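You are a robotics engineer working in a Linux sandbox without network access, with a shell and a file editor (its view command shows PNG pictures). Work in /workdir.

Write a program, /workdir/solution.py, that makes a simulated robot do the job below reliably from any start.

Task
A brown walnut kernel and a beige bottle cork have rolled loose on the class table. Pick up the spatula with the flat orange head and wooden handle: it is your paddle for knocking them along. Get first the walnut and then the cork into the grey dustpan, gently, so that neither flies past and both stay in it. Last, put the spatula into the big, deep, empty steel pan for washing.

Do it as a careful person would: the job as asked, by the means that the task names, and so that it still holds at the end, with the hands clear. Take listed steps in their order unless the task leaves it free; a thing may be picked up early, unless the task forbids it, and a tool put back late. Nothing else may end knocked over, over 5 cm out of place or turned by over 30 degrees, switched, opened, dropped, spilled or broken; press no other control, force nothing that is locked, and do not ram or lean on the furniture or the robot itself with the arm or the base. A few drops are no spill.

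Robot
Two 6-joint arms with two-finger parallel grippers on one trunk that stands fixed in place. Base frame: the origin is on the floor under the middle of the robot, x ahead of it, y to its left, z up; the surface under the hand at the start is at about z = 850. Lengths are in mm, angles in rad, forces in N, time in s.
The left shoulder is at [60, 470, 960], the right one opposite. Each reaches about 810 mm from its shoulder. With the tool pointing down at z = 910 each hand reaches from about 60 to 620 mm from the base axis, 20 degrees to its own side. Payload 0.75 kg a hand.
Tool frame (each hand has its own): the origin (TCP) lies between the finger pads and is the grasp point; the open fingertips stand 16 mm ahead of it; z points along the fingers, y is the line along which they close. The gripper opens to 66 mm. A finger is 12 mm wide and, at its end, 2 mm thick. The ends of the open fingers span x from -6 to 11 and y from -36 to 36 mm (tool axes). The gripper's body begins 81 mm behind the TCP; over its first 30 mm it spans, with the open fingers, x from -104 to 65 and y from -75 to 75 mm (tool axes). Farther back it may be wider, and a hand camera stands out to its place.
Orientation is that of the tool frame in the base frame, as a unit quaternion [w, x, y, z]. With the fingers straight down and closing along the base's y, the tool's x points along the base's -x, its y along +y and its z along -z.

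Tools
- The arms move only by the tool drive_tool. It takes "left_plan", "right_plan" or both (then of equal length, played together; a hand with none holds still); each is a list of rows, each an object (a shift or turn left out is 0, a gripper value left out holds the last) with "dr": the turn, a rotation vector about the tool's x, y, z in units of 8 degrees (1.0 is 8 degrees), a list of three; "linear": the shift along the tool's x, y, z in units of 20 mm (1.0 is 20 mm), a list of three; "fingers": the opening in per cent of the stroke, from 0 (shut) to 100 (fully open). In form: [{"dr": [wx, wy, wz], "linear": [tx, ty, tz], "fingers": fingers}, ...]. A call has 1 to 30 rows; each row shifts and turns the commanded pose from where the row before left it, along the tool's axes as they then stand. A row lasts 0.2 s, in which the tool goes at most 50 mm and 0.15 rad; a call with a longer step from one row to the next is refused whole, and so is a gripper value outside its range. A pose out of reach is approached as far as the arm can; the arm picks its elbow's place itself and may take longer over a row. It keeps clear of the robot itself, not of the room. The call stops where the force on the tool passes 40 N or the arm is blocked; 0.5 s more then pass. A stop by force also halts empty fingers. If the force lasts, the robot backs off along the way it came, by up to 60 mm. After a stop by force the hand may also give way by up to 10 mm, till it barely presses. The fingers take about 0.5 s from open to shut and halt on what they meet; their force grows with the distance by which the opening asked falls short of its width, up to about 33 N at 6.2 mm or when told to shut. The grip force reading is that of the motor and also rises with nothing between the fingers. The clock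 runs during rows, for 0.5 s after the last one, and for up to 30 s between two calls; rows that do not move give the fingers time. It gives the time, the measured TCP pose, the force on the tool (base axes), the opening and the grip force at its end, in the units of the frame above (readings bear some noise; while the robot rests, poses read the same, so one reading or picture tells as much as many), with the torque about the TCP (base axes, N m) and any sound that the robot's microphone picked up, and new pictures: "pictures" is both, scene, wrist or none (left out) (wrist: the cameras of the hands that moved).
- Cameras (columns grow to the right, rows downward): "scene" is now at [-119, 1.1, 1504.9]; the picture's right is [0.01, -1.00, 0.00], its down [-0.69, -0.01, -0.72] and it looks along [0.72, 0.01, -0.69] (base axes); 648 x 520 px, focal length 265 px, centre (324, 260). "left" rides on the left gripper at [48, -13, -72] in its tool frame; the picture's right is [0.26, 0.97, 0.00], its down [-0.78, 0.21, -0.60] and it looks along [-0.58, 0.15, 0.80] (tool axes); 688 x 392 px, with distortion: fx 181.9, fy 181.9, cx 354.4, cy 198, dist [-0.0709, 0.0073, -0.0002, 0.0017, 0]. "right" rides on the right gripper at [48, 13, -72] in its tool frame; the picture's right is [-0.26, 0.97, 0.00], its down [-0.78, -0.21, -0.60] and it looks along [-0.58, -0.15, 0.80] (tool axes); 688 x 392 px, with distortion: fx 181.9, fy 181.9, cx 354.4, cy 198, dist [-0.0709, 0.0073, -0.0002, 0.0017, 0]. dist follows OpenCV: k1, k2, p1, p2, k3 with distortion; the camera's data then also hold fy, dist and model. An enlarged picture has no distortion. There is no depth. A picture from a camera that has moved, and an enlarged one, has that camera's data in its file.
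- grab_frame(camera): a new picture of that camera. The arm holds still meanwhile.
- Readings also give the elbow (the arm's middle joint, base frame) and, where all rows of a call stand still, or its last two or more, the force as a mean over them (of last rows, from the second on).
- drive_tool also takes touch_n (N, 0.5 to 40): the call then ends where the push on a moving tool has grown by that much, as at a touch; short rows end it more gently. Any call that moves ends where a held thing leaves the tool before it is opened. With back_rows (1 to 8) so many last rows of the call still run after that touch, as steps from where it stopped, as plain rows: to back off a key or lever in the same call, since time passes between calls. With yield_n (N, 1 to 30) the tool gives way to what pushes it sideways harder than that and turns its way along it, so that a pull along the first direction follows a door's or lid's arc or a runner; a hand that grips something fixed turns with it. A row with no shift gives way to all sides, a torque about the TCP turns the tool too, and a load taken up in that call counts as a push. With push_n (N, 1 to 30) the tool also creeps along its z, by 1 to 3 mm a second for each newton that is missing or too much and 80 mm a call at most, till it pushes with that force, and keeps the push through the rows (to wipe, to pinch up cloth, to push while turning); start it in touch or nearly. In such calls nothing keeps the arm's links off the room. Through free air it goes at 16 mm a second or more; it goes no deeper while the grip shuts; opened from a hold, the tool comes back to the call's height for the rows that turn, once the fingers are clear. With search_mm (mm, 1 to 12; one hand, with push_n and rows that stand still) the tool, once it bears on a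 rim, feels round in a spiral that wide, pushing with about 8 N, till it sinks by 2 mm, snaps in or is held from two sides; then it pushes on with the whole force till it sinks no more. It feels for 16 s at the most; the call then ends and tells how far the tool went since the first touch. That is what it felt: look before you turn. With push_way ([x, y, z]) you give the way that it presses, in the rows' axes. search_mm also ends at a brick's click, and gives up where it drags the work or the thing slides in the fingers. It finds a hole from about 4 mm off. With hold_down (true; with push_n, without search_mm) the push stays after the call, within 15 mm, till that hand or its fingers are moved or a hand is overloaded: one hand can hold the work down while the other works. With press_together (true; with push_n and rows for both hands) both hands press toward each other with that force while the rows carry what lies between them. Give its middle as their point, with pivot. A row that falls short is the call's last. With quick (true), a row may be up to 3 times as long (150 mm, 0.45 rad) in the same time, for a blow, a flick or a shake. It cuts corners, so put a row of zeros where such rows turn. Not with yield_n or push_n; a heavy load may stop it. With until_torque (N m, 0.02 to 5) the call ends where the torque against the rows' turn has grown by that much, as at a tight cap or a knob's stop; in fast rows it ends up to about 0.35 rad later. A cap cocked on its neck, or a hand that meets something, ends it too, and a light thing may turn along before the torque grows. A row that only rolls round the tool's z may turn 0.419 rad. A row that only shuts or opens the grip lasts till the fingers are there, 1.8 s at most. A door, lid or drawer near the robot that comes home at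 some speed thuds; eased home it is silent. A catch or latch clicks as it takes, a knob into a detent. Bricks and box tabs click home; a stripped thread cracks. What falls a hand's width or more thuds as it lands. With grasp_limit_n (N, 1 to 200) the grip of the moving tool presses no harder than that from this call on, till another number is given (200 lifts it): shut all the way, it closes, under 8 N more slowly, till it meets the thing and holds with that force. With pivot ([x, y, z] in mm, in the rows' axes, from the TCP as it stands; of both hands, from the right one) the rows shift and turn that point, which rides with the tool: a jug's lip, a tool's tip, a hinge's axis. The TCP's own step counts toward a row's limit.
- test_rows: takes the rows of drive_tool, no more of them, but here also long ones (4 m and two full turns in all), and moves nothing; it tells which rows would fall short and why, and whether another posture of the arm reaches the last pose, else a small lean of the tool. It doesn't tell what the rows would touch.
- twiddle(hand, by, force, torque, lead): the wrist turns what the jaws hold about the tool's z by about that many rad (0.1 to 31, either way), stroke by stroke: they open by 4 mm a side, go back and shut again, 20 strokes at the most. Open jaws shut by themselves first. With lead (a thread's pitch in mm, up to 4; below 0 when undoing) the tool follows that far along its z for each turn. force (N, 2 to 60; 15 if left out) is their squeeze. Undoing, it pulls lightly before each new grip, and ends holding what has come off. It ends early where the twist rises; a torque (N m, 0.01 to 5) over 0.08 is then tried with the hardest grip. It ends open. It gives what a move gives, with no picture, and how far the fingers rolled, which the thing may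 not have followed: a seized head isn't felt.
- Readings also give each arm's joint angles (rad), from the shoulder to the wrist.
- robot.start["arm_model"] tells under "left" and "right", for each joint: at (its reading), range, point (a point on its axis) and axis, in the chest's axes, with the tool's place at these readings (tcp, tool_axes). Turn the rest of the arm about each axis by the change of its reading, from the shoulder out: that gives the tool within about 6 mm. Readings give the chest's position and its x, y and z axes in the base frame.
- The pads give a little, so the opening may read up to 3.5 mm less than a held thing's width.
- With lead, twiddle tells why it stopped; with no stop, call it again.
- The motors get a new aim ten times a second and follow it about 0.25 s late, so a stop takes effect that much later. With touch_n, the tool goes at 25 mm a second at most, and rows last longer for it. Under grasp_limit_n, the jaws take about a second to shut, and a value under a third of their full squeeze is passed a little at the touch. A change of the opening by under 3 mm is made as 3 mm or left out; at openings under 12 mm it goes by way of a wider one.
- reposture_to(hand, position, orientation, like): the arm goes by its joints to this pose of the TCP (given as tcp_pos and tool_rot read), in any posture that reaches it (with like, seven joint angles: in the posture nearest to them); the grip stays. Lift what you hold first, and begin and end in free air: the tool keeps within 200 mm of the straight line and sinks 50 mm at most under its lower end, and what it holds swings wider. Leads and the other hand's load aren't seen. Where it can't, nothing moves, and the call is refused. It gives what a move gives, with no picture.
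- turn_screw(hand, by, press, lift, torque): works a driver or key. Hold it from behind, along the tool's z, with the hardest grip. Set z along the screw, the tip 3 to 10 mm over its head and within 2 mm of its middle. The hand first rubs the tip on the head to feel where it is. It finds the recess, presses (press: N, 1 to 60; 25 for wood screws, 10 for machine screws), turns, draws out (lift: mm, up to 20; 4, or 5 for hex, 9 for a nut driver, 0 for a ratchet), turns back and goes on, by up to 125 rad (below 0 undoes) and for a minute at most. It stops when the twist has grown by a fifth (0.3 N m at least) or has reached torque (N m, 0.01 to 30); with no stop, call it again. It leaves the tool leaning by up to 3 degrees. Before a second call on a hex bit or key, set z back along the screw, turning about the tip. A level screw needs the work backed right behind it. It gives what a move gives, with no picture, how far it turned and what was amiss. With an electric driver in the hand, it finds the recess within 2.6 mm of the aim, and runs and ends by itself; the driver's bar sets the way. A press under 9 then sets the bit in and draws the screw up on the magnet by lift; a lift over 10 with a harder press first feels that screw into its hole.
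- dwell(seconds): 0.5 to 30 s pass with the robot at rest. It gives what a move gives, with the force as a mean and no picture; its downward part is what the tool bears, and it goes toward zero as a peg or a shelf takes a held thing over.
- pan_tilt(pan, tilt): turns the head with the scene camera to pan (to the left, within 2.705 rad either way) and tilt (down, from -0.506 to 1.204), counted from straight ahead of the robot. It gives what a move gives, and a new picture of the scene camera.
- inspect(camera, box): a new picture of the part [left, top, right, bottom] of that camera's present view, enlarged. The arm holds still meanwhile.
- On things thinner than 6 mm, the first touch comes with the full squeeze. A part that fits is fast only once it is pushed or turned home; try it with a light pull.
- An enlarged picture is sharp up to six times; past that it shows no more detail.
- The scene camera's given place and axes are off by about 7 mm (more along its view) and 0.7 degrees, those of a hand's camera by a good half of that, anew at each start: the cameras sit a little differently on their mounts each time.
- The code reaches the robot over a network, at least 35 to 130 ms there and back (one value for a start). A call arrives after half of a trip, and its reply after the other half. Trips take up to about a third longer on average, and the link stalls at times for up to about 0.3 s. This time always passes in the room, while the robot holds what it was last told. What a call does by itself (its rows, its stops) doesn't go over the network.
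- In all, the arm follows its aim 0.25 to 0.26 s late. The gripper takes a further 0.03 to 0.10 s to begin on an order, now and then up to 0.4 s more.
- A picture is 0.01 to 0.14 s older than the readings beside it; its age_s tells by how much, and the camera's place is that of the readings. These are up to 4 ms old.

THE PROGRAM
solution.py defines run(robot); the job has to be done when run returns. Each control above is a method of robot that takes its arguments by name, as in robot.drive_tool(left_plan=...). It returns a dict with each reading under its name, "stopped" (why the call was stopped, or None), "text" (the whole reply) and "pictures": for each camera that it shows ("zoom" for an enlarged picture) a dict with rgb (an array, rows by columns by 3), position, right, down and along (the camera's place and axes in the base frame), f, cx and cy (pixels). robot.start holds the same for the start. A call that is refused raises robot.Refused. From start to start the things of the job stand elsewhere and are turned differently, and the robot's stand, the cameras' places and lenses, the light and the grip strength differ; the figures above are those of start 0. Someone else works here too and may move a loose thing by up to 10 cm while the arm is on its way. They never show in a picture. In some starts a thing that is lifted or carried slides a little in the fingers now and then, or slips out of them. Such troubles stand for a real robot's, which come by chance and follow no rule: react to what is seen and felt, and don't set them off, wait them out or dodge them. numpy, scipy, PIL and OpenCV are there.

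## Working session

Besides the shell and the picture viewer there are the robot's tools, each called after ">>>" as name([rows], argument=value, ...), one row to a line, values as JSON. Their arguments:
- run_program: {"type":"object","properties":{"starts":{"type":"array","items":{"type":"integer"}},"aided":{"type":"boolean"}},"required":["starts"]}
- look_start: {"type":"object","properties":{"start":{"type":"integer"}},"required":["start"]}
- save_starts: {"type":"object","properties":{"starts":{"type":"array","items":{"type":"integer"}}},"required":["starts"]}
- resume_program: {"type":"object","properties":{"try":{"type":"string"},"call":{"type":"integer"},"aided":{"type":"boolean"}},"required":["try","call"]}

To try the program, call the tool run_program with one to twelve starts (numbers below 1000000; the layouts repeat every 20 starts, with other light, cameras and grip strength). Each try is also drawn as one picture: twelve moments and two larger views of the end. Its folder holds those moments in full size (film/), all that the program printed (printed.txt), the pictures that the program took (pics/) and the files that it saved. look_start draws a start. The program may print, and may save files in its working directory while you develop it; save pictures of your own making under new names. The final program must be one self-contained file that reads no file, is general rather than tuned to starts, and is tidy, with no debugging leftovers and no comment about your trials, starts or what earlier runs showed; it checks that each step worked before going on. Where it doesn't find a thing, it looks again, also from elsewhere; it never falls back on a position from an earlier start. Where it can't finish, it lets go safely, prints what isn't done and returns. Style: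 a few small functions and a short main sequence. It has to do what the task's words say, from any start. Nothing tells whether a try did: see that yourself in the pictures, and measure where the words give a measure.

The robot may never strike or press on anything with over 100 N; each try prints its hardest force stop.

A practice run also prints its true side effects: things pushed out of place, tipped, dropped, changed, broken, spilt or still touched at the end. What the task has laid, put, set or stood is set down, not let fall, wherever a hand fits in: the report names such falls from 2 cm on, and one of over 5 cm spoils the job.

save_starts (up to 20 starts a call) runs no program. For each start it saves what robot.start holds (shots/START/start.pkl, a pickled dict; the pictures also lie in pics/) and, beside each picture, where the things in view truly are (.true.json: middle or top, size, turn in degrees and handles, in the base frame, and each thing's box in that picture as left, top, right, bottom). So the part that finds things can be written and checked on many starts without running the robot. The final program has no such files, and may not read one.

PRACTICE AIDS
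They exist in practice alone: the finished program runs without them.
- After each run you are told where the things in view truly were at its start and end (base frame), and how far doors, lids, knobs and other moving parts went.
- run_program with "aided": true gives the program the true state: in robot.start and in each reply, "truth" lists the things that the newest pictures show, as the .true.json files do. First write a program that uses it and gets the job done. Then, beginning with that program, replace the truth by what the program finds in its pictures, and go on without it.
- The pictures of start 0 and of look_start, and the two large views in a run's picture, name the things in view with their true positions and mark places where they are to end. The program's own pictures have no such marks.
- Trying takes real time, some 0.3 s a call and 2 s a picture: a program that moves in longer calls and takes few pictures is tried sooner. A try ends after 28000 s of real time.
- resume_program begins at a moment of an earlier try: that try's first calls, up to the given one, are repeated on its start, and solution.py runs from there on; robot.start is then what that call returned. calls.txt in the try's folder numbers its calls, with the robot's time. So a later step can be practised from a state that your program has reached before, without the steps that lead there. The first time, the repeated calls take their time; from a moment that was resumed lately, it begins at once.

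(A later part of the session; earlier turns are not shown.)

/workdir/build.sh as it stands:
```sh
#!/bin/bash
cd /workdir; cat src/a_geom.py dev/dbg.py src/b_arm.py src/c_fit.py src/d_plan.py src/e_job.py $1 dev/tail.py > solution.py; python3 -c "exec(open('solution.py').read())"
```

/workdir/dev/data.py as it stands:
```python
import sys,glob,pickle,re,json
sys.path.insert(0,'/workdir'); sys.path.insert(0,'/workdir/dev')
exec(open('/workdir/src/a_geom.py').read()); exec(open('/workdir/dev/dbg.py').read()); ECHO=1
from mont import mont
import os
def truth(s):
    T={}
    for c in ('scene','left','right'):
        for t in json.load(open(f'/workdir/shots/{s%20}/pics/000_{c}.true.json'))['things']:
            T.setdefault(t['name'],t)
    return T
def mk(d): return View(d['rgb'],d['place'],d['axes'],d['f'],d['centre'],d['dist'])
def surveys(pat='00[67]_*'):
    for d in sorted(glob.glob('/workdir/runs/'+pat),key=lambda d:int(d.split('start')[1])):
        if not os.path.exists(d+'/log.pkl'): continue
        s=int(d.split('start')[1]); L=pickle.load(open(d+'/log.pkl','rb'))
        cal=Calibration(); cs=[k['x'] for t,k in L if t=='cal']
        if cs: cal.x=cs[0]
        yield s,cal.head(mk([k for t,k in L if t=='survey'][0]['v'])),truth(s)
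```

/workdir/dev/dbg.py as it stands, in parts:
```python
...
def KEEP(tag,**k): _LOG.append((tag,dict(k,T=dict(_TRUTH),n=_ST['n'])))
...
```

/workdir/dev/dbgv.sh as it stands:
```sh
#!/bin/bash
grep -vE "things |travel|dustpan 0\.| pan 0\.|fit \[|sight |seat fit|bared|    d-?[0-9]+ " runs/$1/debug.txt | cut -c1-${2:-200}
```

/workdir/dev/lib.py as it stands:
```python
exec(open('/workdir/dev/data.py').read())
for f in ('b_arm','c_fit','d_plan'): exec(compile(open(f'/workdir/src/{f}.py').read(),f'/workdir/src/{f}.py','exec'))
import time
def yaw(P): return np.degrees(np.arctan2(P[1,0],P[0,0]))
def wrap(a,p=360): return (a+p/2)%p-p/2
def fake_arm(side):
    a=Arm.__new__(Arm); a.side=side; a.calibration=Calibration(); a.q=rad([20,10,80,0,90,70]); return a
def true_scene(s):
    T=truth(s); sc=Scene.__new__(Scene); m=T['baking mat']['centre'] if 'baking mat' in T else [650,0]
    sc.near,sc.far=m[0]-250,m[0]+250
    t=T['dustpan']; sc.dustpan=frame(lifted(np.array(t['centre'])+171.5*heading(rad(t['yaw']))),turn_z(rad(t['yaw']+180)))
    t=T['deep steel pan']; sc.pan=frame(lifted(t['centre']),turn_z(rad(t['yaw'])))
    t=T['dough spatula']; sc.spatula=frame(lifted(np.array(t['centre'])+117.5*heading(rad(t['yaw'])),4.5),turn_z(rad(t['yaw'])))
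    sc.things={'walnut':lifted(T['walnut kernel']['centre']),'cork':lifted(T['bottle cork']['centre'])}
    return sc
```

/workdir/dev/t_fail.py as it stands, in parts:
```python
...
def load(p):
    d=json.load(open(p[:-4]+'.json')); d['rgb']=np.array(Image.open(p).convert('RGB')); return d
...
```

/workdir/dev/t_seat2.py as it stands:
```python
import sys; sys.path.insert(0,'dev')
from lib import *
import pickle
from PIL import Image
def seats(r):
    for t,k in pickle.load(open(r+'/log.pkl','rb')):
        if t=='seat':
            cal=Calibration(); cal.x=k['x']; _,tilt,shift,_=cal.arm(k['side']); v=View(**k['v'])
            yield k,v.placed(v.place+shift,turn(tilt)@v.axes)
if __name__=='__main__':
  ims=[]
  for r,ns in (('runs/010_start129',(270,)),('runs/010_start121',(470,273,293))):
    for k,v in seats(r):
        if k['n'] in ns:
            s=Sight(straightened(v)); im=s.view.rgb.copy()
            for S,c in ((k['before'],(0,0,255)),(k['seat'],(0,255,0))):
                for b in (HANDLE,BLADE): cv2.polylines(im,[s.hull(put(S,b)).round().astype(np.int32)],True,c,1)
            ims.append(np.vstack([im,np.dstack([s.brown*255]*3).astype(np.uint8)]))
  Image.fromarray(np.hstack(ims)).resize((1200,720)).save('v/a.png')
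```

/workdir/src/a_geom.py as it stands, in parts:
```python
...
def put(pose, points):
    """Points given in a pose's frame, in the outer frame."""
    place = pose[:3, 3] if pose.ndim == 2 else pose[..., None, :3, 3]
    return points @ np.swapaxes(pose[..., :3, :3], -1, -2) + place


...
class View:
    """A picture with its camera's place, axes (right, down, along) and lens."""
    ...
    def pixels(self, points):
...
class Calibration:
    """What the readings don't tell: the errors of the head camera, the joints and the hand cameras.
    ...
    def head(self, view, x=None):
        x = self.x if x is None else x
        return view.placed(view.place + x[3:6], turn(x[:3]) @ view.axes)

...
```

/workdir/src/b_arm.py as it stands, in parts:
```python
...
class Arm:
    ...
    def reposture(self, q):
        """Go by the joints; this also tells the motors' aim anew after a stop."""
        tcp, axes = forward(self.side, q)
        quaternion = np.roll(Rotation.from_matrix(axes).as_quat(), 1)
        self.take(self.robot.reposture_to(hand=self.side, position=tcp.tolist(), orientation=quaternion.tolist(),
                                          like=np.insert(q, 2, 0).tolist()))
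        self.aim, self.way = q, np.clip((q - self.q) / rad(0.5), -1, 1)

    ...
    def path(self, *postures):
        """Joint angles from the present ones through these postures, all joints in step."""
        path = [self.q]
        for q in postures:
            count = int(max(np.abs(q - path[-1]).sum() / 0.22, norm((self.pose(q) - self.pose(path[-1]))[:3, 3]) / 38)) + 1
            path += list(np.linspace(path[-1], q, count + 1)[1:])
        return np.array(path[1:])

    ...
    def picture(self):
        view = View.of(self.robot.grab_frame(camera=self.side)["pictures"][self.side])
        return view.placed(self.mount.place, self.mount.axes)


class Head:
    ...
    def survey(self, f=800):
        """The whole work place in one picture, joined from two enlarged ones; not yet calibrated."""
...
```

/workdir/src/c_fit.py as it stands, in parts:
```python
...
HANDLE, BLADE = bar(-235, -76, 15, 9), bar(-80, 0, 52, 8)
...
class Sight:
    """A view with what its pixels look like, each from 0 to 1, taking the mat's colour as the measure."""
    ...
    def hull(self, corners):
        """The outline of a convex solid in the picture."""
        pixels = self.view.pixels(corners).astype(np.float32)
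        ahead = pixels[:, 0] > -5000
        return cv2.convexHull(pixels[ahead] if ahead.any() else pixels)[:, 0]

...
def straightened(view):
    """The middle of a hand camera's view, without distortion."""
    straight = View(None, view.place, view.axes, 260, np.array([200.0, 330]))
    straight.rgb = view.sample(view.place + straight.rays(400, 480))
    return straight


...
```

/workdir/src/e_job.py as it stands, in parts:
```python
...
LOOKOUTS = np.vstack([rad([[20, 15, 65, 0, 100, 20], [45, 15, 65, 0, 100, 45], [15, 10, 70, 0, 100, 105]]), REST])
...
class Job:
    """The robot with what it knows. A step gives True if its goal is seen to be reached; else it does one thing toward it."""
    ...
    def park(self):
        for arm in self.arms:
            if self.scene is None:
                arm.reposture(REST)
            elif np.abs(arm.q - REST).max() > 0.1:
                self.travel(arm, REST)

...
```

```bash
cd /workdir && cat > dev/sv.py <<'E'
import sys; sys.path.insert(0,'dev')
from lib import *
import pickle
from PIL import Image
# usage: sv.py run n1,n2,.. : survey crop round things, with brown mask
r=sys.argv[1]; ns=[int(x) for x in sys.argv[2].split(',')]; ims=[]
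for t,k in pickle.load(open('runs/'+r+'/log.pkl','rb')):
    if t=='scene' and k['n'] in ns:
        cal=Calibration(); cal.x=k['x']; s=Sight(cal.head(View(**k['v'])))
        c=np.mean([k['T'][n]['centre'] for n in ('walnut kernel','bottle cork')],0); u,v=s.view.pixels(c).astype(int)
        w=int(sys.argv[3]) if len(sys.argv)>3 else 70
        sl=np.s_[max(v-w,0):v+w,max(u-w,0):u+w]
        ims.append(np.vstack([cv2.resize(x[sl],(330,330),interpolation=cv2.INTER_CUBIC) for x in (s.view.rgb,np.dstack([s.brown*255]*3).astype(np.uint8))]))
Image.fromarray(np.hstack(ims)).save('v/a.png')
E
python3 dev/sv.py 011_start153 25,104,131; grep things runs/011_start153/debug.txt | head -20; sed -n 24,34p runs/011_start153/calls.txt | cut -c1-200
```

```text
  24    6 #5 things walnut 261 0.93 0.0 1.01
  24    6 #5 things walnut 475 0.85 0.11 1.93
 224   80 #25 things walnut 266 0.94 0.01 0.9
 224   80 #25 things walnut 484 0.84 0.1 2.05
 362  117 #44 things walnut 276 1.0 0.03 1.07
 362  117 #44 things walnut 550 0.87 0.07 2.02
 483  161 #66 things walnut 287 1.0 0.02 0.97
 483  161 #66 things walnut 560 0.87 0.06 2.04
 552  183 #78 things walnut 292 1.0 0.02 0.93
 552  183 #78 things walnut 555 0.86 0.06 2.1
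 726  226 #104 things walnut 622 0.84 0.05 2.47
 726  226 #104 things walnut 179 1.0 0.11 2.8
 869  263 #131 things cork 898 0.76 0.01 1.28
 887  271 #133 things cork 837 0.81 0.1 2.15
 981  301 #150 things cork 882 0.76 0.02 1.3
1003  310 #152 things cork 866 0.83 0.09 2.41
1106  341 #169 things cork 870 0.79 0.02 1.6
1123  349 #171 things cork 818 0.82 0.1 2.31
1221  381 #188 things cork 887 0.76 0.02 1.26
1241  389 #190 things cork 811 0.84 0.11 2.5
24 79.9 s inspect
25 80.0 s inspect
26 93.0 s drive_tool
27 93.2 s grab_frame
28 93.8 s inspect
29 94.8 s drive_tool
30 96.0 s drive_tool
31 97.1 s drive_tool
32 98.6 s drive_tool
33 100.2 s drive_tool
34 101.8 s drive_tool
```

View /workdir/v/a.png

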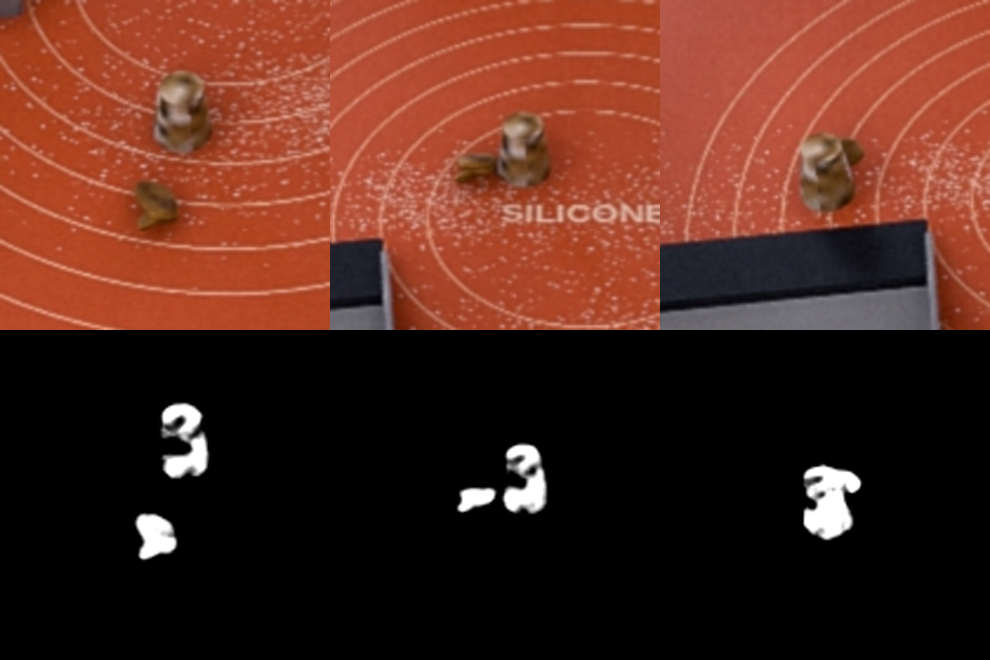

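```bash
cd /workdir && cat > dev/seatv.py <<'E'
import sys; sys.path.insert(0,'dev')
from t_seat2 import *
ims=[]
for a in sys.argv[1:]:
    r,ns=a.split(':'); ns=[int(x) for x in ns.split(',')]
    for k,v in seats('runs/'+r):
        if k['n'] in ns:
            s=Sight(straightened(v)); im=s.view.rgb.copy()
            for S,c in ((k['before'],(0,0,255)),(k['seat'],(0,255,0))):
                for b in (HANDLE,BLADE): cv2.polylines(im,[s.hull(put(S,b)).round().astype(np.int32)],True,c,1)
            ims.append(np.vstack([im,np.dstack([s.brown*255]*3).astype(np.uint8)]))
Image.fromarray(np.hstack(ims)).resize((300*len(ims),720)).save('v/b.png')
E
python3 dev/seatv.py 011_start145:59,127,142 011_start153:76; dev/dbgv.sh 011_start142 170 | grep -v SCENE
```

```text
  22    6 #5        walnut [392.4 124.6] in dp [  41.9 -142.7] (412 136 4 y-169 t24) cork [462.5 108.2] in dp [ 111.9 -159.3] (482 121 14 y-91 t0)
 211   78 #25        walnut [399.9 135.6] in dp [  41.2 -147.3] (412 136 4 y-169 t24) cork [470.9 119. ] in dp [ 112.1 -164.1] (482 121 14 y-91 t0)
 214   78 #25 shift 0 [723. 903.]
 217   78 #25 shift 40 [630. 869.]
 220   78 #25 shift 80 [454. 892.]
 225   78 #25 shift 120 [462. 594.]
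 226   78 #25 relay 0.96
 271  101 #29 take 0.68 0.0 [-2.6 -1.6  0. ] 2.66
 282  107 #33 gripped 14.7 32.9 [-0.5  0.7  1.2]
 336  121 #46     release tip [493.4 -94. ] low 2.1 true 0 cerr [-4.3  2.9  1.1] W (412 136 4 y-169 t24) C (482 121 14 y-91 t0) D (538 290 32 y180 t0)
 362  129 #51        walnut [401.1 136. ] in dp [  40.8 -149.9] (412 136 4 y-169 t24) cork [472.5 119.4] in dp [ 112.1 -167. ] (482 121 14 y-91 t0)
 364  129 #51 shift 0 [706. 882.]
 390  138 #54 take 1.0 0.0 [-0.5  1.2  0. ] 0.68
 415  146 #61 gripped 15.0 32.6 [0.4 0.6 0.6]
 437  152 #64 seat angle 71.3 pad [-193.7    0.7    2.4] gap 14.7
 442  152 #66        walnut [399.5 137.7] in dp [  40.8 -150.6] (412 136 4 y-169 t24) cork [471.  121.1] in dp [ 112.2 -167.7] (482 121 14 y-91 t0)
 443  152 #66 PUSH walnut [430.6 119. ] [-10.   -0.1] 93.0 depth -inf -inf gap 4.0
 505  172 #74     down walnut tip [431.3 118.8] low 3.1 true 7 cerr [-7.9  3.7 -4.4] W (412 136 4 y-169 t24) C (482 121 14 y-91 t0) D (538 290 32 y180 t0)
 587  192 #84 seat angle 70.1 pad [-193.     0.2    2.2] gap 14.7
 592  192 #86        walnut [324.8 139.7] in dp [ -35.2 -148.4] (335 137 6 y140 t38) cork [473.2 121.2] in dp [ 113.1 -167.8] (482 121 14 y-91 t0)
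 594  192 #86 PUSH walnut [315.  108.6] [-0.1 10. ] 93.0 depth -inf -inf gap 4.0
 634  206 #93     down walnut tip [314.7 110.3] low 3.6 true 7 cerr [-7.   2.8 -2.9] W (335 137 6 y140 t38) C (482 121 14 y-91 t0) D (538 290 32 y180 t0)
 689  219 #102 seat angle 70.8 pad [-193.2    0.6    2.5] gap 14.7
 693  219 #104        walnut [326.1 214. ] in dp [-33.1 -75.1] (337 212 5 y175 t18) cork [472.5 122. ] in dp [ 112.5 -168.2] (482 121 14 y-91 t0)
 695  219 #104 PUSH walnut [295.1 213.8] [10.   0.1] 153.0 depth -60.14 92.86 gap 4.0
 747  237 #114     down walnut tip [295.  213.9] low 4.0 true 6 cerr [-8.4  3.7 -2.4] W (337 212 5 y175 t18) C (482 121 14 y-91 t0) D (538 290 32 y180 t0)
 804  245 #130 FLICK
 809  247 #132     flicked walnut tip [381.7 214.5] low 26.6 true 29 cerr [-8.6  5.2 -2.7] W (389 216 9 y-128 t27) C (482 121 14 y-91 t0) D (539 290 32 y-180 t0)
 833  257 #136 seat angle 70.5 pad [-192.9    0.4    2.3] gap 14.7
 837  257 #138        walnut [381.1 219.4] in dp [ 20.5 -70.7] (389 216 9 y-128 t27) cork [472.8 122.6] in dp [ 110.8 -168.7] (482 121 14 y-91 t0)
 838  257 #138 PUSH walnut [350.1 218.9] [10.   0.1] 93.0 depth -6.49 86.51 gap 4.0
 880  273 #146     down walnut tip [351.  218.2] low 5.7 true 7 cerr [-8.2  3.5 -1.7] W (389 216 9 y-128 t27) C (482 121 14 y-91 t0) D (539 290 32 y-180 t0)
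 909  278 #155 FLICK
 915  280 #157     flicked walnut tip [423.5 219.2] low 29.6 true 31 cerr [-8.3  5.1 -1.7] W (427 218 9 y-111 t17) C (482 121 14 y-91 t0) D (540 291 32 y-179 t0)
 938  290 #161 seat angle 70.3 pad [-193.1    0.4    2.1] gap 14.7
 942  290 #163        walnut [420.3 220.2] in dp [ 57.4 -70.3] (427 218 9 y-111 t17) cork [472.7 122.8] in dp [ 107.4 -168.9] (482 121 14 y-91 t0)
 944  290 #163 PUSH walnut [389.4 219.4] [10.   0.2] 63.0 depth 30.44 93.44 gap 4.0
 986  307 #172     down walnut tip [389.1 217.2] low 10.8 true 13 cerr [-8.8  3.6 -1.6] W (427 218 9 y-111 t17) C (482 121 14 y-91 t0) D (540 291 32 y-179 t0)
1005  311 #179 FLICK
1011  312 #181     flicked walnut tip [449.9 222.1] low 27.7 true 30 cerr [-9.   5.2 -2.7] W (450 215 9 y-120 t17) C (482 121 14 y-91 t0) D (542 291 32 y-179 t0)
1046  326 #185 seat angle 70.8 pad [-193.5    0.5    2.4] gap 14.7
1050  326 #187        walnut [442.4 217.6] in dp [ 77.1 -72.9] (450 215 9 y-120 t17) cork [472.3 122.7] in dp [ 103.5 -168.9] (482 121 14 y-91 t0)
1051  326 #187 PUSH cork [504.3 123.8] [-10.   -0.4] 153.0 depth -inf -inf gap 4.0
1112  349 #200     down cork tip [507.  123.1] low 4.7 true 6 cerr [-7.9  6.2 -1.7] W (450 215 9 y-120 t17) C (482 121 14 y-91 t0) D (542 291 32 y-179 t0)
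1197  372 #212 seat angle 70.7 pad [-193.6    0.4    2.2] gap 14.7
1202  372 #214        walnut [442.1 217.9] in dp [ 77.3 -72.9] (449 215 9 y-120 t17) cork [335.7 117.7] in dp [ -32.3 -169.5] (345 117 14 y-97 t0)
1204  372 #214 PUSH cork [326.8  85.4] [-0.3 10. ] 153.0 depth -inf -inf gap 4.0
1250  388 #224     down cork tip [325.4  86. ] low 3.3 true 5 cerr [-7.   3.7 -2. ] W (449 215 9 y-120 t17) C (345 117 14 y-97 t0) D (542 291 32 y-179 t0)
1322  405 #235 seat angle 70.0 pad [-193.6    0.3    2.6] gap 14.7
1326  405 #237        walnut [442.  218.1] in dp [ 77.3 -73. ] (449 215 9 y-120 t17) cork [336.6 249.2] in dp [-27.1 -38.5] (347 249 14 y-97 t0)
1327  405 #237 PUSH cork [304.6 248.2] [10.   0.3] 143.0 depth -55.08 87.92 gap 4.0
1381  423 #247     down cork tip [305.  249.8] low 3.0 true 5 cerr [-7.8  3.4 -1.5] W (448 215 9 y-120 t17) C (347 249 14 y-97 t0) D (541 291 32 y-179 t0)
1417  428 #256 FLICK
1427  429 #258     flicked cork tip [359.7 251.5] low 25.1 true 27 cerr [-7.9  4.7 -1.4] W (458 215 9 y-119 t17) C (384 247 17 y-97 t9) D (549 293 32 y-178 t0)
1463  438 #262 seat angle 71.0 pad [-193.9    0.4    2.2] gap 14.7
1467  438 #264        walnut [450.7 218. ] in dp [ 77.2 -73. ] (458 215 9 y-119 t17) cork [376.3 247.4] in dp [  4.4 -39.9] (385 247 17 y-96 t9)
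1469  438 #264 PUSH cork [344.4 245.8] [10.   0.5] 113.0 depth -23.56 89.44 gap 4.0
1526  456 #273     down cork tip [344.1 245. ] low 3.7 true 5 cerr [-9.2  4.2 -1.7] W (458 215 9 y-119 t17) C (385 247 17 y-96 t9) D (549 293 32 y-178 t0)
1599  467 #292 FLICK
1607  468 #294     flicked cork tip [464. 253.] low 26.7 true 29 cerr [-9.   6.  -2.6] W (468 215 9 y-119 t17) C (490 252 19 y-96 t1) D (551 294 32 y-177 t0)
1635  479 #298 seat angle 71.0 pad [-194.1    0.4    2.2] gap 14.7
1640  479 #300        walnut [461.6 218. ] in dp [ 85.1 -73.1] (468 215 9 y-119 t17) cork None (490 252 19 y-96 t1)
1670  493 #303 relay 0.96
1700  503 #311     release tip [540.3   1.9] low -0.5 true 0 cerr [-5.1  4.1  0.7] W (468 215 9 y-120 t17) C (490 252 19 y-96 t1) D (551 294 32 y-177 t0)
1726  510 #316        walnut [461.1 218.5] in dp [ 85.1 -73.1] (468 215 9 y-120 t17) cork None (490 252 19 y-96 t1)
1743  517 #319 take 1.0 0.0 [ 0.2 -0.4  0. ] 0.31
1757  523 #324 gripped 14.7 33.1 [-0.   0.3 -0.3]
1774  529 #327 seat angle 88.8 pad [-190.7    0.3    0. ] gap 14.7
1779  529 #329        walnut [460.9 218.2] in dp [ 84.9 -73.1] (468 215 9 y-120 t17) cork None (490 252 19 y-96 t1)
1779  529 #329 pan ease [1. 0. 1. 0.]
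1821  544 #341     release tip [ 635.6 -390.8] low 8.0 true 11 cerr [-4.5  5.  -1.6] W (468 215 9 y-120 t17) C (490 252 19 y-96 t1) D (551 293 32 y-177 t0)
1832  547 #344 washed 0.96 [-1.7  1.6  0. ]
1843  551 #347        walnut [460.9 218.1] in dp [ 85.  -72.9] (468 215 9 y-120 t17) cork None (490 252 20 y-96 t1)
1843  551 #347 END real 1843
```

View /workdir/v/b.png

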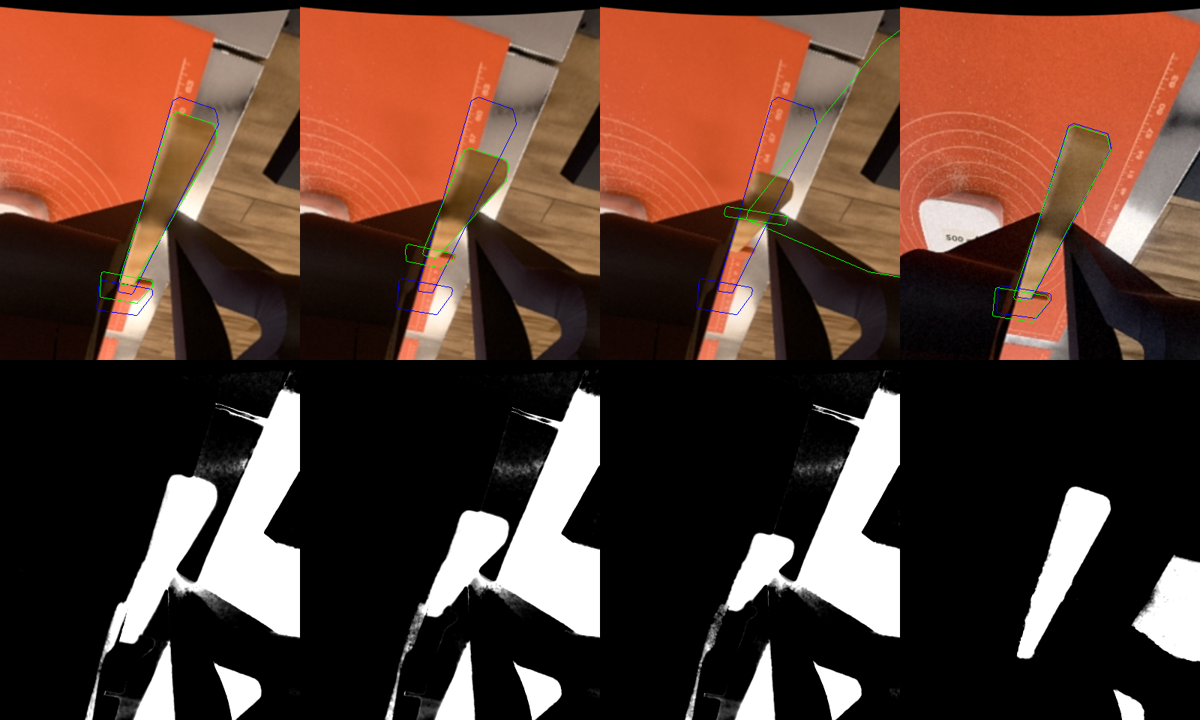

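```bash
cd /workdir && dev/dbgv.sh 011_start140 150 | grep -vE "SCENE|down |seat angle" | awk '{$1="";print}' | cut -c1-150; grep -h bared runs/011_*/debug.txt | awk '{$1=$2=$3=$4="";print}' | sort | uniq -c | sort -rn | head -12
```

```text
 6 #5 walnut [485.2 128.3] in dp [ 72.6 -161.4] (494 128 4 y57 t23) cork [550.9 -48.1] in dp [ 135.7 -338.8] (557 -48 14 y115 t0)
 78 #25 walnut [486.7 127.9] in dp [ 74.6 -160.1] (494 128 4 y57 t23) cork [551.2 -47.8] in dp [ 139.9 -335.5] (557 -48 14 y115 t0)
 78 #25 shift 0 [ 752. 1076.]
 78 #25 shift 40 [ 688. 1028.]
 78 #25 shift 80 [631. 996.]
 93 #28 take 1.0 0.0 [0.4 0.6 0. ] 0.56
 102 #36 gripped 14.8 32.7 [-0.9 0. -1.4]
 109 #41 walnut [486.5 127.3] in dp [ 75.3 -159.9] (494 128 4 y57 t23) cork [550.8 -48.3] in dp [ 140.3 -335.2] (557 -48 14 y115 t0)
 109 #41 PUSH walnut [517.5 117.1] [-10. 0.] 123.0 depth -inf -inf gap 4.0
 152 #62 walnut [381. 129.1] in dp [ -30.1 -158.3] (387 128 6 y69 t37) cork [550.5 -48.4] in dp [ 140.2 -335.1] (557 -48 14 y115 t0)
 152 #62 PUSH walnut [370.9 98.1] [ 0. 10.] 103.0 depth -inf -inf gap 4.0
 178 #80 walnut [383.8 180.6] in dp [ -27.2 -107. ] (390 179 6 y52 t37) cork [550.5 -48.2] in dp [ 140.4 -335. ] (557 -48 14 y115 t0)
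 178 #80 PUSH walnut [373.7 149.6] [ 0. 10.] 43.0 depth -inf -inf gap 4.0
 201 #97 walnut [384.3 208.3] in dp [-26.8 -79.4] (390 207 6 y48 t36) cork [550.1 -48. ] in dp [ 140.3 -334.9] (557 -48 14 y115 t0)
 201 #97 PUSH walnut [353.4 218.4] [10. -0.] 143.0 depth -53.77 89.23 gap 4.0
 234 #124 FLICK
 236 #126 flicked walnut tip [447.6 220.3] low 29.0 true 25 cerr [ 2.4 -1.4 4.7] W (437 205 8 y79 t13) C (557 -48 14 y115 t0) D (591 290 32
 250 #132 walnut [432. 206.7] in dp [ 15.9 -79.9] (437 205 8 y79 t13) cork [550. -47.6] in dp [ 132. -335.1] (557 -48 14 y115 t0)
 250 #132 PUSH walnut [400.9 216.4] [10. 0.1] 103.0 depth -11.09 91.91 gap 4.0
 275 #149 FLICK
 277 #151 flicked walnut tip [468. 217.5] low 33.0 true 28 cerr [-3.5 -0.4 5.6] W (472 204 12 y92 t36) C (557 -48 14 y115 t0) D (595 292 32
 290 #157 walnut [470.4 204.6] in dp [ 49.1 -81.6] (472 204 12 y92 t36) cork [549.9 -47.8] in dp [ 123. -335.7] (557 -48 14 y115 t0)
 290 #157 shift 0 [ 167. 1058.]
 290 #157 relay 0.96
 314 #171 release tip [625.2 71.3] low -113.0 true 0 cerr [-22.9 -0.1 -48.5] W (472 204 11 y92 t35) C (557 -48 14 y115 t0) D (595 291 32 y-
 322 #176 walnut [472.3 202.2] in dp [ 49.4 -82.2] (473 203 11 y92 t35) cork [550.7 -48.9] in dp [ 121.1 -335.3] (557 -48 14 y115 t0)
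 322 #176 shift 0 [ 167. 1050.]
 332 #179 take 1.0 0.0 [0.8 0.1 0. ] 0.93
 339 #185 gripped 14.8 33.0 [-0.2 -0.5 -1.7]
 345 #190 walnut [472.4 202.5] in dp [ 49.4 -82.1] (473 203 11 y91 t35) cork [550.8 -48.6] in dp [ 120.9 -335.3] (557 -48 14 y115 t0)
 345 #190 PUSH walnut [441.2 211.7] [10. 0.3] 73.0 depth 22.4 95.4 gap 4.0
 388 #218 walnut [529.8 199.7] in dp [105. -85.9] (534 202 9 y86 t18) cork [550.7 -48.7] in dp [ 118. -334.8] (557 -48 14 y115 t0)
 388 #218 PUSH cork [565.9 -76.9] [-4.8 8.8] 147.16 depth -inf -inf gap 4.0
 420 #239 walnut [532.3 199.8] in dp [104.9 -85.8] (536 202 9 y87 t18) cork [497.1 40.7] in dp [ 63.7 -243.5] (502 41 15 y127 t0)
 420 #239 PUSH cork [526.2 27.5] [-9.1 4.1] 124.8 depth -inf -inf gap 4.0
 469 #263 walnut [535.5 199.3] in dp [105. -85.8] (540 202 9 y87 t18) cork [419. 75.8] in dp [ -17. -203.9] (424 76 15 y129 t0)
 469 #263 PUSH cork [434.6 47.8] [-4.9 8.7] 102.44 depth -inf -inf gap 4.0
 497 #281 walnut [537.9 199.8] in dp [104.7 -85.7] (542 202 9 y88 t18) cork [373.3 151.7] in dp [ -62.3 -124.6] (379 152 15 y129 t0)
 497 #281 PUSH cork [375.1 119.8] [-0.5 10. ] 93.0 depth -inf -inf gap 4.0
 522 #299 walnut [540.9 200.2] in dp [104.9 -85.8] (545 203 9 y88 t18) cork [367.5 229.9] in dp [-66.3 -45. ] (373 230 15 y148 t0)
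 522 #299 PUSH cork [335.5 227.9] [10. 0.6] 183.0 depth -94.32 88.68 gap 4.0
 556 #323 FLICK
 558 #325 flicked cork tip [425.1 236.1] low 20.6 true 16 cerr [-0.4 -0.4 4.3] W (556 203 9 y90 t18) C (441 232 19 y153 t25) D (612 296 32 y
 572 #331 walnut [552.6 200.6] in dp [104.6 -85.7] (557 203 9 y90 t18) cork [431.9 231.4] in dp [-12.2 -42.3] (435 230 15 y156 t0)
 572 #331 shift 0 [238.]
 572 #331 relay 0.96
 598 #350 release tip [622.8 69.1] low -121.6 true -1 cerr [-31.7 1.5 -53.6] W (568 204 9 y95 t18) C (436 228 15 y159 t0) D (617 301 32 y-
 606 #355 walnut [564.5 201.4] in dp [106.1 -85.5] (568 204 9 y95 t18) cork [433.9 229.1] in dp [-17.6 -34.9] (436 228 15 y159 t0)
 606 #355 shift 0 [238.]
 615 #358 take 1.0 0.0 [1.2 0.1 0. ] 1.24
 622 #365 gripped 14.8 32.6 [-1.7 0.2 -0.7]
 628 #370 walnut [565.3 201.2] in dp [105.2 -85.8] (569 204 9 y95 t18) cork [434.6 229.6] in dp [-17.9 -33.6] (437 228 15 y159 t0)
 628 #370 PUSH cork [403.2 223.6] [9.8 1.9] 133.0 depth -45.85 87.15 gap 4.0
 649 #382 FLICK
 651 #384 flicked cork tip [438.8 231.4] low 24.7 true 24 cerr [-9.2 -0.9 0.3] W (578 205 9 y96 t18) C (473 232 15 y115 t81) D (625 304 32 y
 662 #390 walnut [574.9 203.7] in dp [106.1 -85.1] (579 205 9 y96 t18) cork [469.7 231.8] in dp [ 9. -35.7] (475 233 14 y105 t87)
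 662 #390 PUSH cork [438.4 225.1] [9.8 2.1] 113.0 depth -18.99 94.01 gap 4.0
 688 #406 FLICK
 689 #408 flicked cork tip [460.8 224.8] low 21.6 true 23 cerr [-8.2 -1.9 -1.7] W (597 211 9 y99 t18) C (488 232 13 y112 t83) D (638 312 32 y
 705 #415 walnut [593.9 209.1] in dp [104.7 -85.9] (598 211 9 y99 t18) cork [482.3 231.2] in dp [ 2.6 -35.7] (488 232 13 y104 t87)
 705 #415 PUSH cork [451.4 222.9] [9.7 2.6] 113.0 depth -25.42 87.58 gap 4.0
 735 #439 FLICK
 737 #441 flicked cork tip [497.7 232.6] low 25.1 true 25 cerr [-9.3 -0.6 -0.3] W (603 213 9 y100 t18) C (530 242 19 y43 t108) D (644 314 32
 751 #447 walnut [599.6 210.6] in dp [105.3 -86.1] (603 213 9 y100 t18) cork [520.1 240.6] in dp [ 36.8 -35.9] (525 241 19 y120 t88)
 751 #447 PUSH cork [489.3 232. ] [9.6 2.7] 83.0 depth 8.75 91.75 gap 4.0
 798 #477 walnut [599.8 210.9] in dp [104.7 -86.2] (604 213 9 y100 t18) cork [586.7 259.1] in dp [105.2 -36.3] (594 261 16 y68 t97)
 798 #477 relay 0.96
 813 #487 release tip [540.8 -1. ] low -80.1 true 0 cerr [-11.8 -1.8 -34.1] W (604 213 9 y100 t18) C (594 261 16 y68 t97) D (644 315 32 y-1
 821 #492 walnut [599.5 211.3] in dp [104.4 -86. ] (604 213 9 y100 t18) cork [587. 259.5] in dp [105.4 -36.2] (594 261 16 y68 t97)
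 834 #499 handle 21.5 W (603 212 9 y99 t18) C (594 260 16 y70 t97) D (645 314 32 y-165 t0)
 838 #501 slid 21.5 W (533 201 10 y88 t18) C (534 249 17 y57 t98) D (594 292 33 y-176 t1)
 846 #506 walnut [528.6 198.9] in dp [103.9 -85.6] (534 201 9 y88 t18) cork [527.2 248.9] in dp [106.1 -35.6] (534 250 16 y59 t97)
 852 #509 take 1.0 0.0 [-0.8 0.1 0. ] 0.78
 862 #518 gripped 14.8 33.0 [-0.4 -0.5 1.5]
 868 #523 walnut [528.9 198.4] in dp [103.9 -85.6] (533 201 9 y88 t18) cork [526.8 248.4] in dp [105.7 -35.5] (534 249 16 y59 t97)
 868 #523 pan ease [1. 1. 1. 0.]
 884 #532 release tip [ 586.7 -243.4] low -1.3 true 4 cerr [-4.8 -1.5 -2.8] W (533 201 9 y88 t18) C (534 249 16 y59 t97) D (593 292 32 y-176
 888 #535 washed 1.05 [-5.3 -2. 0. ]
 895 #538 walnut [528.7 198. ] in dp [103.7 -85.8] (533 201 9 y88 t18) cork [526.9 248.2] in dp [105.8 -35.6] (534 249 16 y59 t97)
 895 #538 END real 2946
     45     [0.0, 0.0, 0.0, 0.0]
     10     [0.0, 0.0, 0.0]
```

```bash
cd /workdir && grep -E "seat |SCENE|down |travel" runs/011_start140/debug.txt | sed -E 's/SCENE dp \[[^]]*\] -?[0-9]+ (\([^)]*\)).* sp (None|\(array.*\), -?[0-9]+\)) /SC \1 /; s/ W \(.*//' | awk '{$1="";print}' | cut -c1-130 | sed -n 10,95p
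```

```text
 78 #25 SC (587 290 32 y180 t0) (432 -61 5 y-69 t0)
 78 #25 travel left [ 52. 35. 68. 7. 58. -19.] 0.24
 104 #37 travel left [-17. 0. 80. 0. 100. 73.] 0.24
 109 #39 seat fit 2.78 [-0.1 0.5 -0.8] -0.55 match 1.0
 109 #39 seat angle 67.2 pad [-189.9 -0.5 3.3] gap 14.8
 109 #41 SC (587 290 32 y180 t0) (402 632 220 y89 t22)
 109 #41 travel left [ 54. 16. 85. -70. 52. -91.] 0.39
 129 #49 down walnut tip [516.3 117.4] low 4.1 true 4 cerr [-4.3 0.2 -0.3]
 139 #57 travel left [-17. 0. 80. 0. 100. 73.] 0.35
 152 #60 seat fit 16.51 [ 3.5 0.2 -1. ] -0.56 match 1.0
 152 #60 seat angle 53.5 pad [-193.5 -0.2 3.5] gap 14.8
 152 #62 SC (587 290 32 y180 t0) (401 625 204 y89 t36)
 152 #62 travel left [ 32. 2. 95. 52. 60. 106.] 0.21
 165 #69 down walnut tip [371. 98.2] low 3.0 true 4 cerr [-4.2 14.4 -0.5]
 174 #76 travel left [-17. 0. 80. 0. 100. 73.] 0.18
 178 #78 seat fit 30.84 [ 6.3 0.8 -2.2] 0.23 match 1.0
 178 #78 seat angle 39.2 pad [-196.3 -0.8 4.6] gap 14.8
 178 #80 SC (587 290 32 y180 t0) (404 615 185 y89 t51)
 178 #80 travel left [ 29. 0. 89. 35. 72. 115.] 0.18
 192 #89 down walnut tip [374.2 149.7] low 3.9 true 4 cerr [-5. -1.2 -0.5]
 197 #93 travel left [-17. 0. 80. 0. 100. 73.] 0.16
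 201 #95 seat fit 30.81 [ 6.5 0.9 -2.3] 0.16 match 1.0
 201 #95 seat angle 39.2 pad [-196.5 -0.9 4.8] gap 14.8
 201 #97 SC (587 290 32 y180 t0) (403 613 190 y89 t51)
 201 #97 travel left [ 59. -13. 103. -35. 70. -114.] 0.32
 225 #108 down walnut tip [354.6 218.5] low 4.6 true 0 cerr [-3.8 -0.5 5.1]
 237 #127 travel left [-17. 0. 80. 0. 100. 73.] 0.31
 250 #130 seat fit 30.06 [11.1 0.5 -1.7] 0.08 match 1.0
 250 #130 seat angle 39.9 pad [-201.1 -0.5 4.1] gap 14.8
 250 #132 SC (591 290 32 y-180 t0) (401 619 179 y90 t49)
 250 #132 travel left [ 52. -7. 97. -34. 67. -119.] 0.32
 270 #140 down walnut tip [401. 216.8] low 4.5 true 4 cerr [-3.7 -0.4 0. ]
 278 #152 travel left [-17. 0. 80. 0. 100. 73.] 0.3
 290 #155 seat fit 34.47 [15.2 0.3 -1.4] 0.58 match 1.0
 290 #155 seat angle 35.5 pad [-205.2 -0.3 3.8] gap 14.8
 290 #157 SC (595 292 32 y-179 t0) (403 617 176 y89 t53)
 290 #157 travel left [ 47. 49. 18. -15. 98. 44.] 0.24
 317 #173 travel left [-17. 0. 80. 0. 100. 73.] 0.19
 322 #176 SC (596 291 32 y-179 t0) (553 73 5 y0 t0)
 322 #176 travel left [ 49. 39. 61. -16. 67. 54.] 0.19
 340 #186 travel left [-17. 0. 80. 0. 100. 73.] 0.2
 345 #188 seat fit 2.11 [ 1. 0.1 -0.5] -0.59 match 1.0
 345 #188 seat angle 67.9 pad [-191. -0.1 3. ] gap 14.8
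 345 #190 SC (596 291 32 y-179 t0) (401 633 221 y89 t23)
 345 #190 travel left [ 56. -5. 112. -75. 53. -82.] 0.34
 365 #198 down walnut tip [440.2 211. ] low 9.8 true 10 cerr [-4.5 0.1 -0.7]
 375 #213 travel left [-17. 0. 80. 0. 100. 73.] 0.36
 388 #216 seat fit 5.61 [ 1.3 0.2 -0.4] -0.7 match 1.0
 388 #216 seat angle 64.4 pad [-191.3 -0.2 2.8] gap 14.8
 388 #218 SC (597 291 32 y-178 t0) (401 631 216 y89 t26)
 388 #218 travel left [ 42. 49. 27. 26. 43. 154.] 0.32
 402 #226 down cork tip [565.3 -76.9] low 3.8 true 0 cerr [-2.6 0.2 3.3]
 414 #235 travel left [-17. 0. 80. 0. 100. 73.] 0.25
 420 #237 seat fit 13.85 [5.2 0.1 0.5] -0.82 match 1.0
 420 #237 seat angle 56.2 pad [-195.2 -0.1 1.9] gap 14.8
 420 #239 SC (599 292 32 y-178 t0) (401 627 209 y88 t35)
 420 #239 travel left [ 51. 24. 66. -33. 42. -137.] 0.36
 444 #249 down cork tip [526.2 27.5] low 4.3 true -1 cerr [-10.9 3.4 4.9]
 454 #257 travel left [-17. 0. 80. 0. 100. 73.] 0.35
 469 #261 seat fit 25.91 [11.4 0.4 0.5] -0.59 match 1.0
 469 #261 seat angle 44.1 pad [-201.4 -0.4 2. ] gap 14.8
 469 #263 SC (601 292 32 y-177 t0) (402 622 190 y89 t46)
 469 #263 travel left [ 44. 11. 76. 16. 50. 159.] 0.24
 482 #270 down cork tip [435.8 47.9] low 4.4 true 2 cerr [-3.4 -0.7 1.9]
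 492 #277 travel left [-17. 0. 80. 0. 100. 73.] 0.22
 497 #279 seat fit 26.07 [14.4 0.5 0.4] -0.38 match 1.0
 497 #279 seat angle 43.9 pad [-204.4 -0.5 2.1] gap 14.8
 497 #281 SC (603 293 32 y-177 t0) (404 625 186 y89 t46)
 497 #281 travel left [ 33. 1. 89. 38. 65. 119.] 0.2
 510 #288 down cork tip [375.5 119.9] low 4.4 true 5 cerr [-3.7 -1.3 -1.1]
 518 #295 travel left [-17. 0. 80. 0. 100. 73.] 0.17
 522 #297 seat fit 30.09 [15.1 0.6 0.1] -0.09 match 1.0
 522 #297 seat angle 39.9 pad [-205.1 -0.6 2.4] gap 14.8
 522 #299 SC (605 294 32 y-176 t0) (404 620 179 y90 t50)
 522 #299 travel left [ 62. -14. 103. -37. 75. -108.] 0.34
 549 #313 down cork tip [336.1 227.3] low 5.1 true 0 cerr [-2.2 -0.4 4.6]
 559 #326 travel left [-17. 0. 80. 0. 100. 73.] 0.31
 572 #329 seat fit 36.52 [21.1 -1.6 2.1] 2.28 match 1.0
 572 #329 seat angle 33.5 pad [-211.1 1.6 0.4] gap 14.8
 572 #331 SC (613 296 32 y-174 t0) (402 625 162 y90 t54)
 572 #331 travel left [ 47. 49. 17. -14. 98. 42.] 0.24
 601 #352 travel left [-17. 0. 80. 0. 100. 73.] 0.18
 606 #355 SC (617 301 32 y-170 t0) (560 68 5 y-2 t0)
 606 #355 travel left [ 48. 40. 59. -16. 67. 51.] 0.19
 624 #366 travel left [-17. 0. 80. 0. 100. 73.] 0.2
 628 #368 seat fit 4.68 [-0.7 0.1 0.3] -0.66 match 1.0
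```

View /workdir/runs/011_start140/film.png

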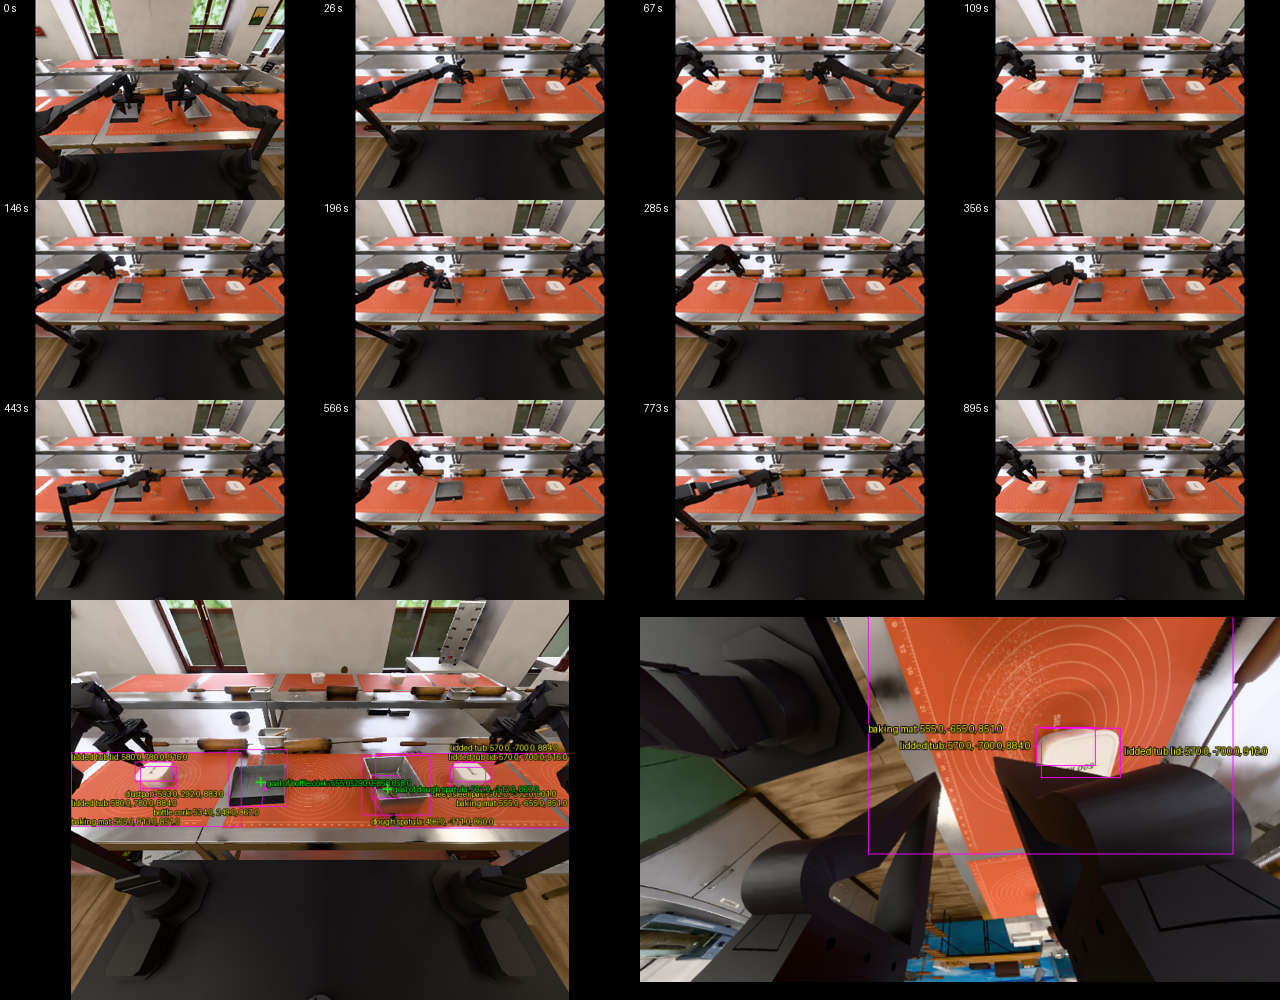

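```bash
cd /workdir && python3 - <<'E'
import pickle,re
clock={int(l.split()[0]):(float(l.split()[1]),l.split()[3]) for l in open('runs/011_start140/calls.txt') if l[0].isdigit()}
for t,k in pickle.load(open('runs/011_start140/log.pkl','rb')):
    if 215<k['n']<372 and t!='seat':
        d=k['T']['dustpan']; w=k['T']['walnut kernel']; print(t,k['n'],clock[k['n']][0],d['centre'],d['yaw'],d['tilt'],w['centre'],w['yaw'])
E
grep -E "#(21[89]|2[2-9].|3[0-5].) " runs/011_start140/debug.txt | grep -E " D \(" | sed -E 's/tip.* W / W /' | awk '{$1="";print}' | head -30
```

```text
scene 218 388.2 [597.0, 291.0, 883.0] -178.0 0 [534.0, 202.0, 860.0] 86.0
sight 221 399.0 [597.0, 291.0, 883.0] -178.0 0 [534.0, 202.0, 860.0] 86.0
scene 239 420.4 [599.0, 292.0, 883.0] -178.0 0 [536.0, 202.0, 860.0] 87.0
sight 243 439.2 [599.0, 292.0, 883.0] -178.0 0 [536.0, 202.0, 860.0] 87.0
scene 263 469.4 [601.0, 292.0, 883.0] -177.0 0 [540.0, 202.0, 860.0] 87.0
sight 265 478.3 [601.0, 292.0, 883.0] -177.0 0 [540.0, 202.0, 860.0] 87.0
scene 281 497.2 [603.0, 293.0, 883.0] -177.0 0 [542.0, 202.0, 860.0] 88.0
sight 283 505.3 [603.0, 293.0, 883.0] -177.0 0 [542.0, 202.0, 860.0] 88.0
scene 299 522.6 [605.0, 294.0, 883.0] -176.0 0 [545.0, 203.0, 860.0] 88.0
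sight 303 540.6 [605.0, 294.0, 883.0] -176.0 0 [545.0, 203.0, 860.0] 88.0
scene 331 572.2 [613.0, 296.0, 883.0] -174.0 0 [557.0, 203.0, 860.0] 90.0
sight 333 581.1 [613.0, 296.0, 883.0] -174.0 0 [557.0, 203.0, 860.0] 90.0
scene 355 605.7 [617.0, 301.0, 883.0] -170.0 0 [568.0, 204.0, 860.0] 95.0
sight 357 614.9 [617.0, 301.0, 883.0] -170.0 0 [568.0, 204.0, 860.0] 95.0
view_take 358 615.6 [617.0, 301.0, 883.0] -170.0 0 [568.0, 204.0, 860.0] 95.0
scene 370 628.9 [618.0, 301.0, 883.0] -169.0 0 [569.0, 204.0, 860.0] 95.0
 402 #226 down cork W (534 202 9 y86 t18) C (557 -48 14 y115 t0) D (597 291 32 y-178 t0)
 412 #233 d-999 cork W (536 202 9 y87 t18) C (502 41 16 y127 t3) D (598 292 32 y-178 t0)
 444 #249 down cork W (537 202 9 y87 t18) C (502 41 15 y127 t0) D (599 292 32 y-178 t0)
 452 #255 d-999 cork W (539 202 9 y87 t18) C (426 75 16 y130 t2) D (601 292 32 y-177 t0)
 482 #270 down cork W (540 202 9 y87 t18) C (424 76 15 y129 t0) D (602 292 32 y-177 t0)
 489 #275 d-999 cork W (542 202 9 y87 t18) C (379 151 15 y128 t0) D (603 292 32 y-177 t0)
 510 #288 down cork W (543 202 9 y88 t18) C (379 152 15 y129 t0) D (603 293 32 y-177 t0)
 516 #293 d-999 cork W (545 203 9 y88 t18) C (373 229 15 y148 t0) D (605 294 32 y-176 t0)
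 549 #313 down cork W (546 203 9 y88 t18) C (373 230 15 y148 t0) D (606 294 32 y-176 t0)
 555 #319 d-30 cork W (547 203 9 y88 t18) C (417 232 15 y157 t0) D (607 294 32 y-176 t0)
 556 #321 d-24 cork W (547 203 9 y88 t18) C (423 233 15 y157 t0) D (607 294 32 y-176 t0)
 556 #323 d-18 cork W (550 202 9 y89 t18) C (429 232 15 y158 t0) D (608 294 32 y-175 t0)
 558 #325 flicked cork W (556 203 9 y90 t18) C (441 232 19 y153 t25) D (612 296 32 y-174 t0)
 598 #350 release W (568 204 9 y95 t18) C (436 228 15 y159 t0) D (617 301 32 y-170 t0)
```

```bash
cd /workdir && cat > dev/e7.py <<'E'

def run(robot):
    job = Job(robot)
    job.park()
    job.overview = job.head.survey()
    KEEP('survey', v=vars(job.overview))
    job.left.reposture(LOOKOUTS[1])
    KEEP('hand', v=vars(job.left.picture()), q=job.left.q, side='left')
E
./build.sh dev/e7.py
```

```text
(no output)
```

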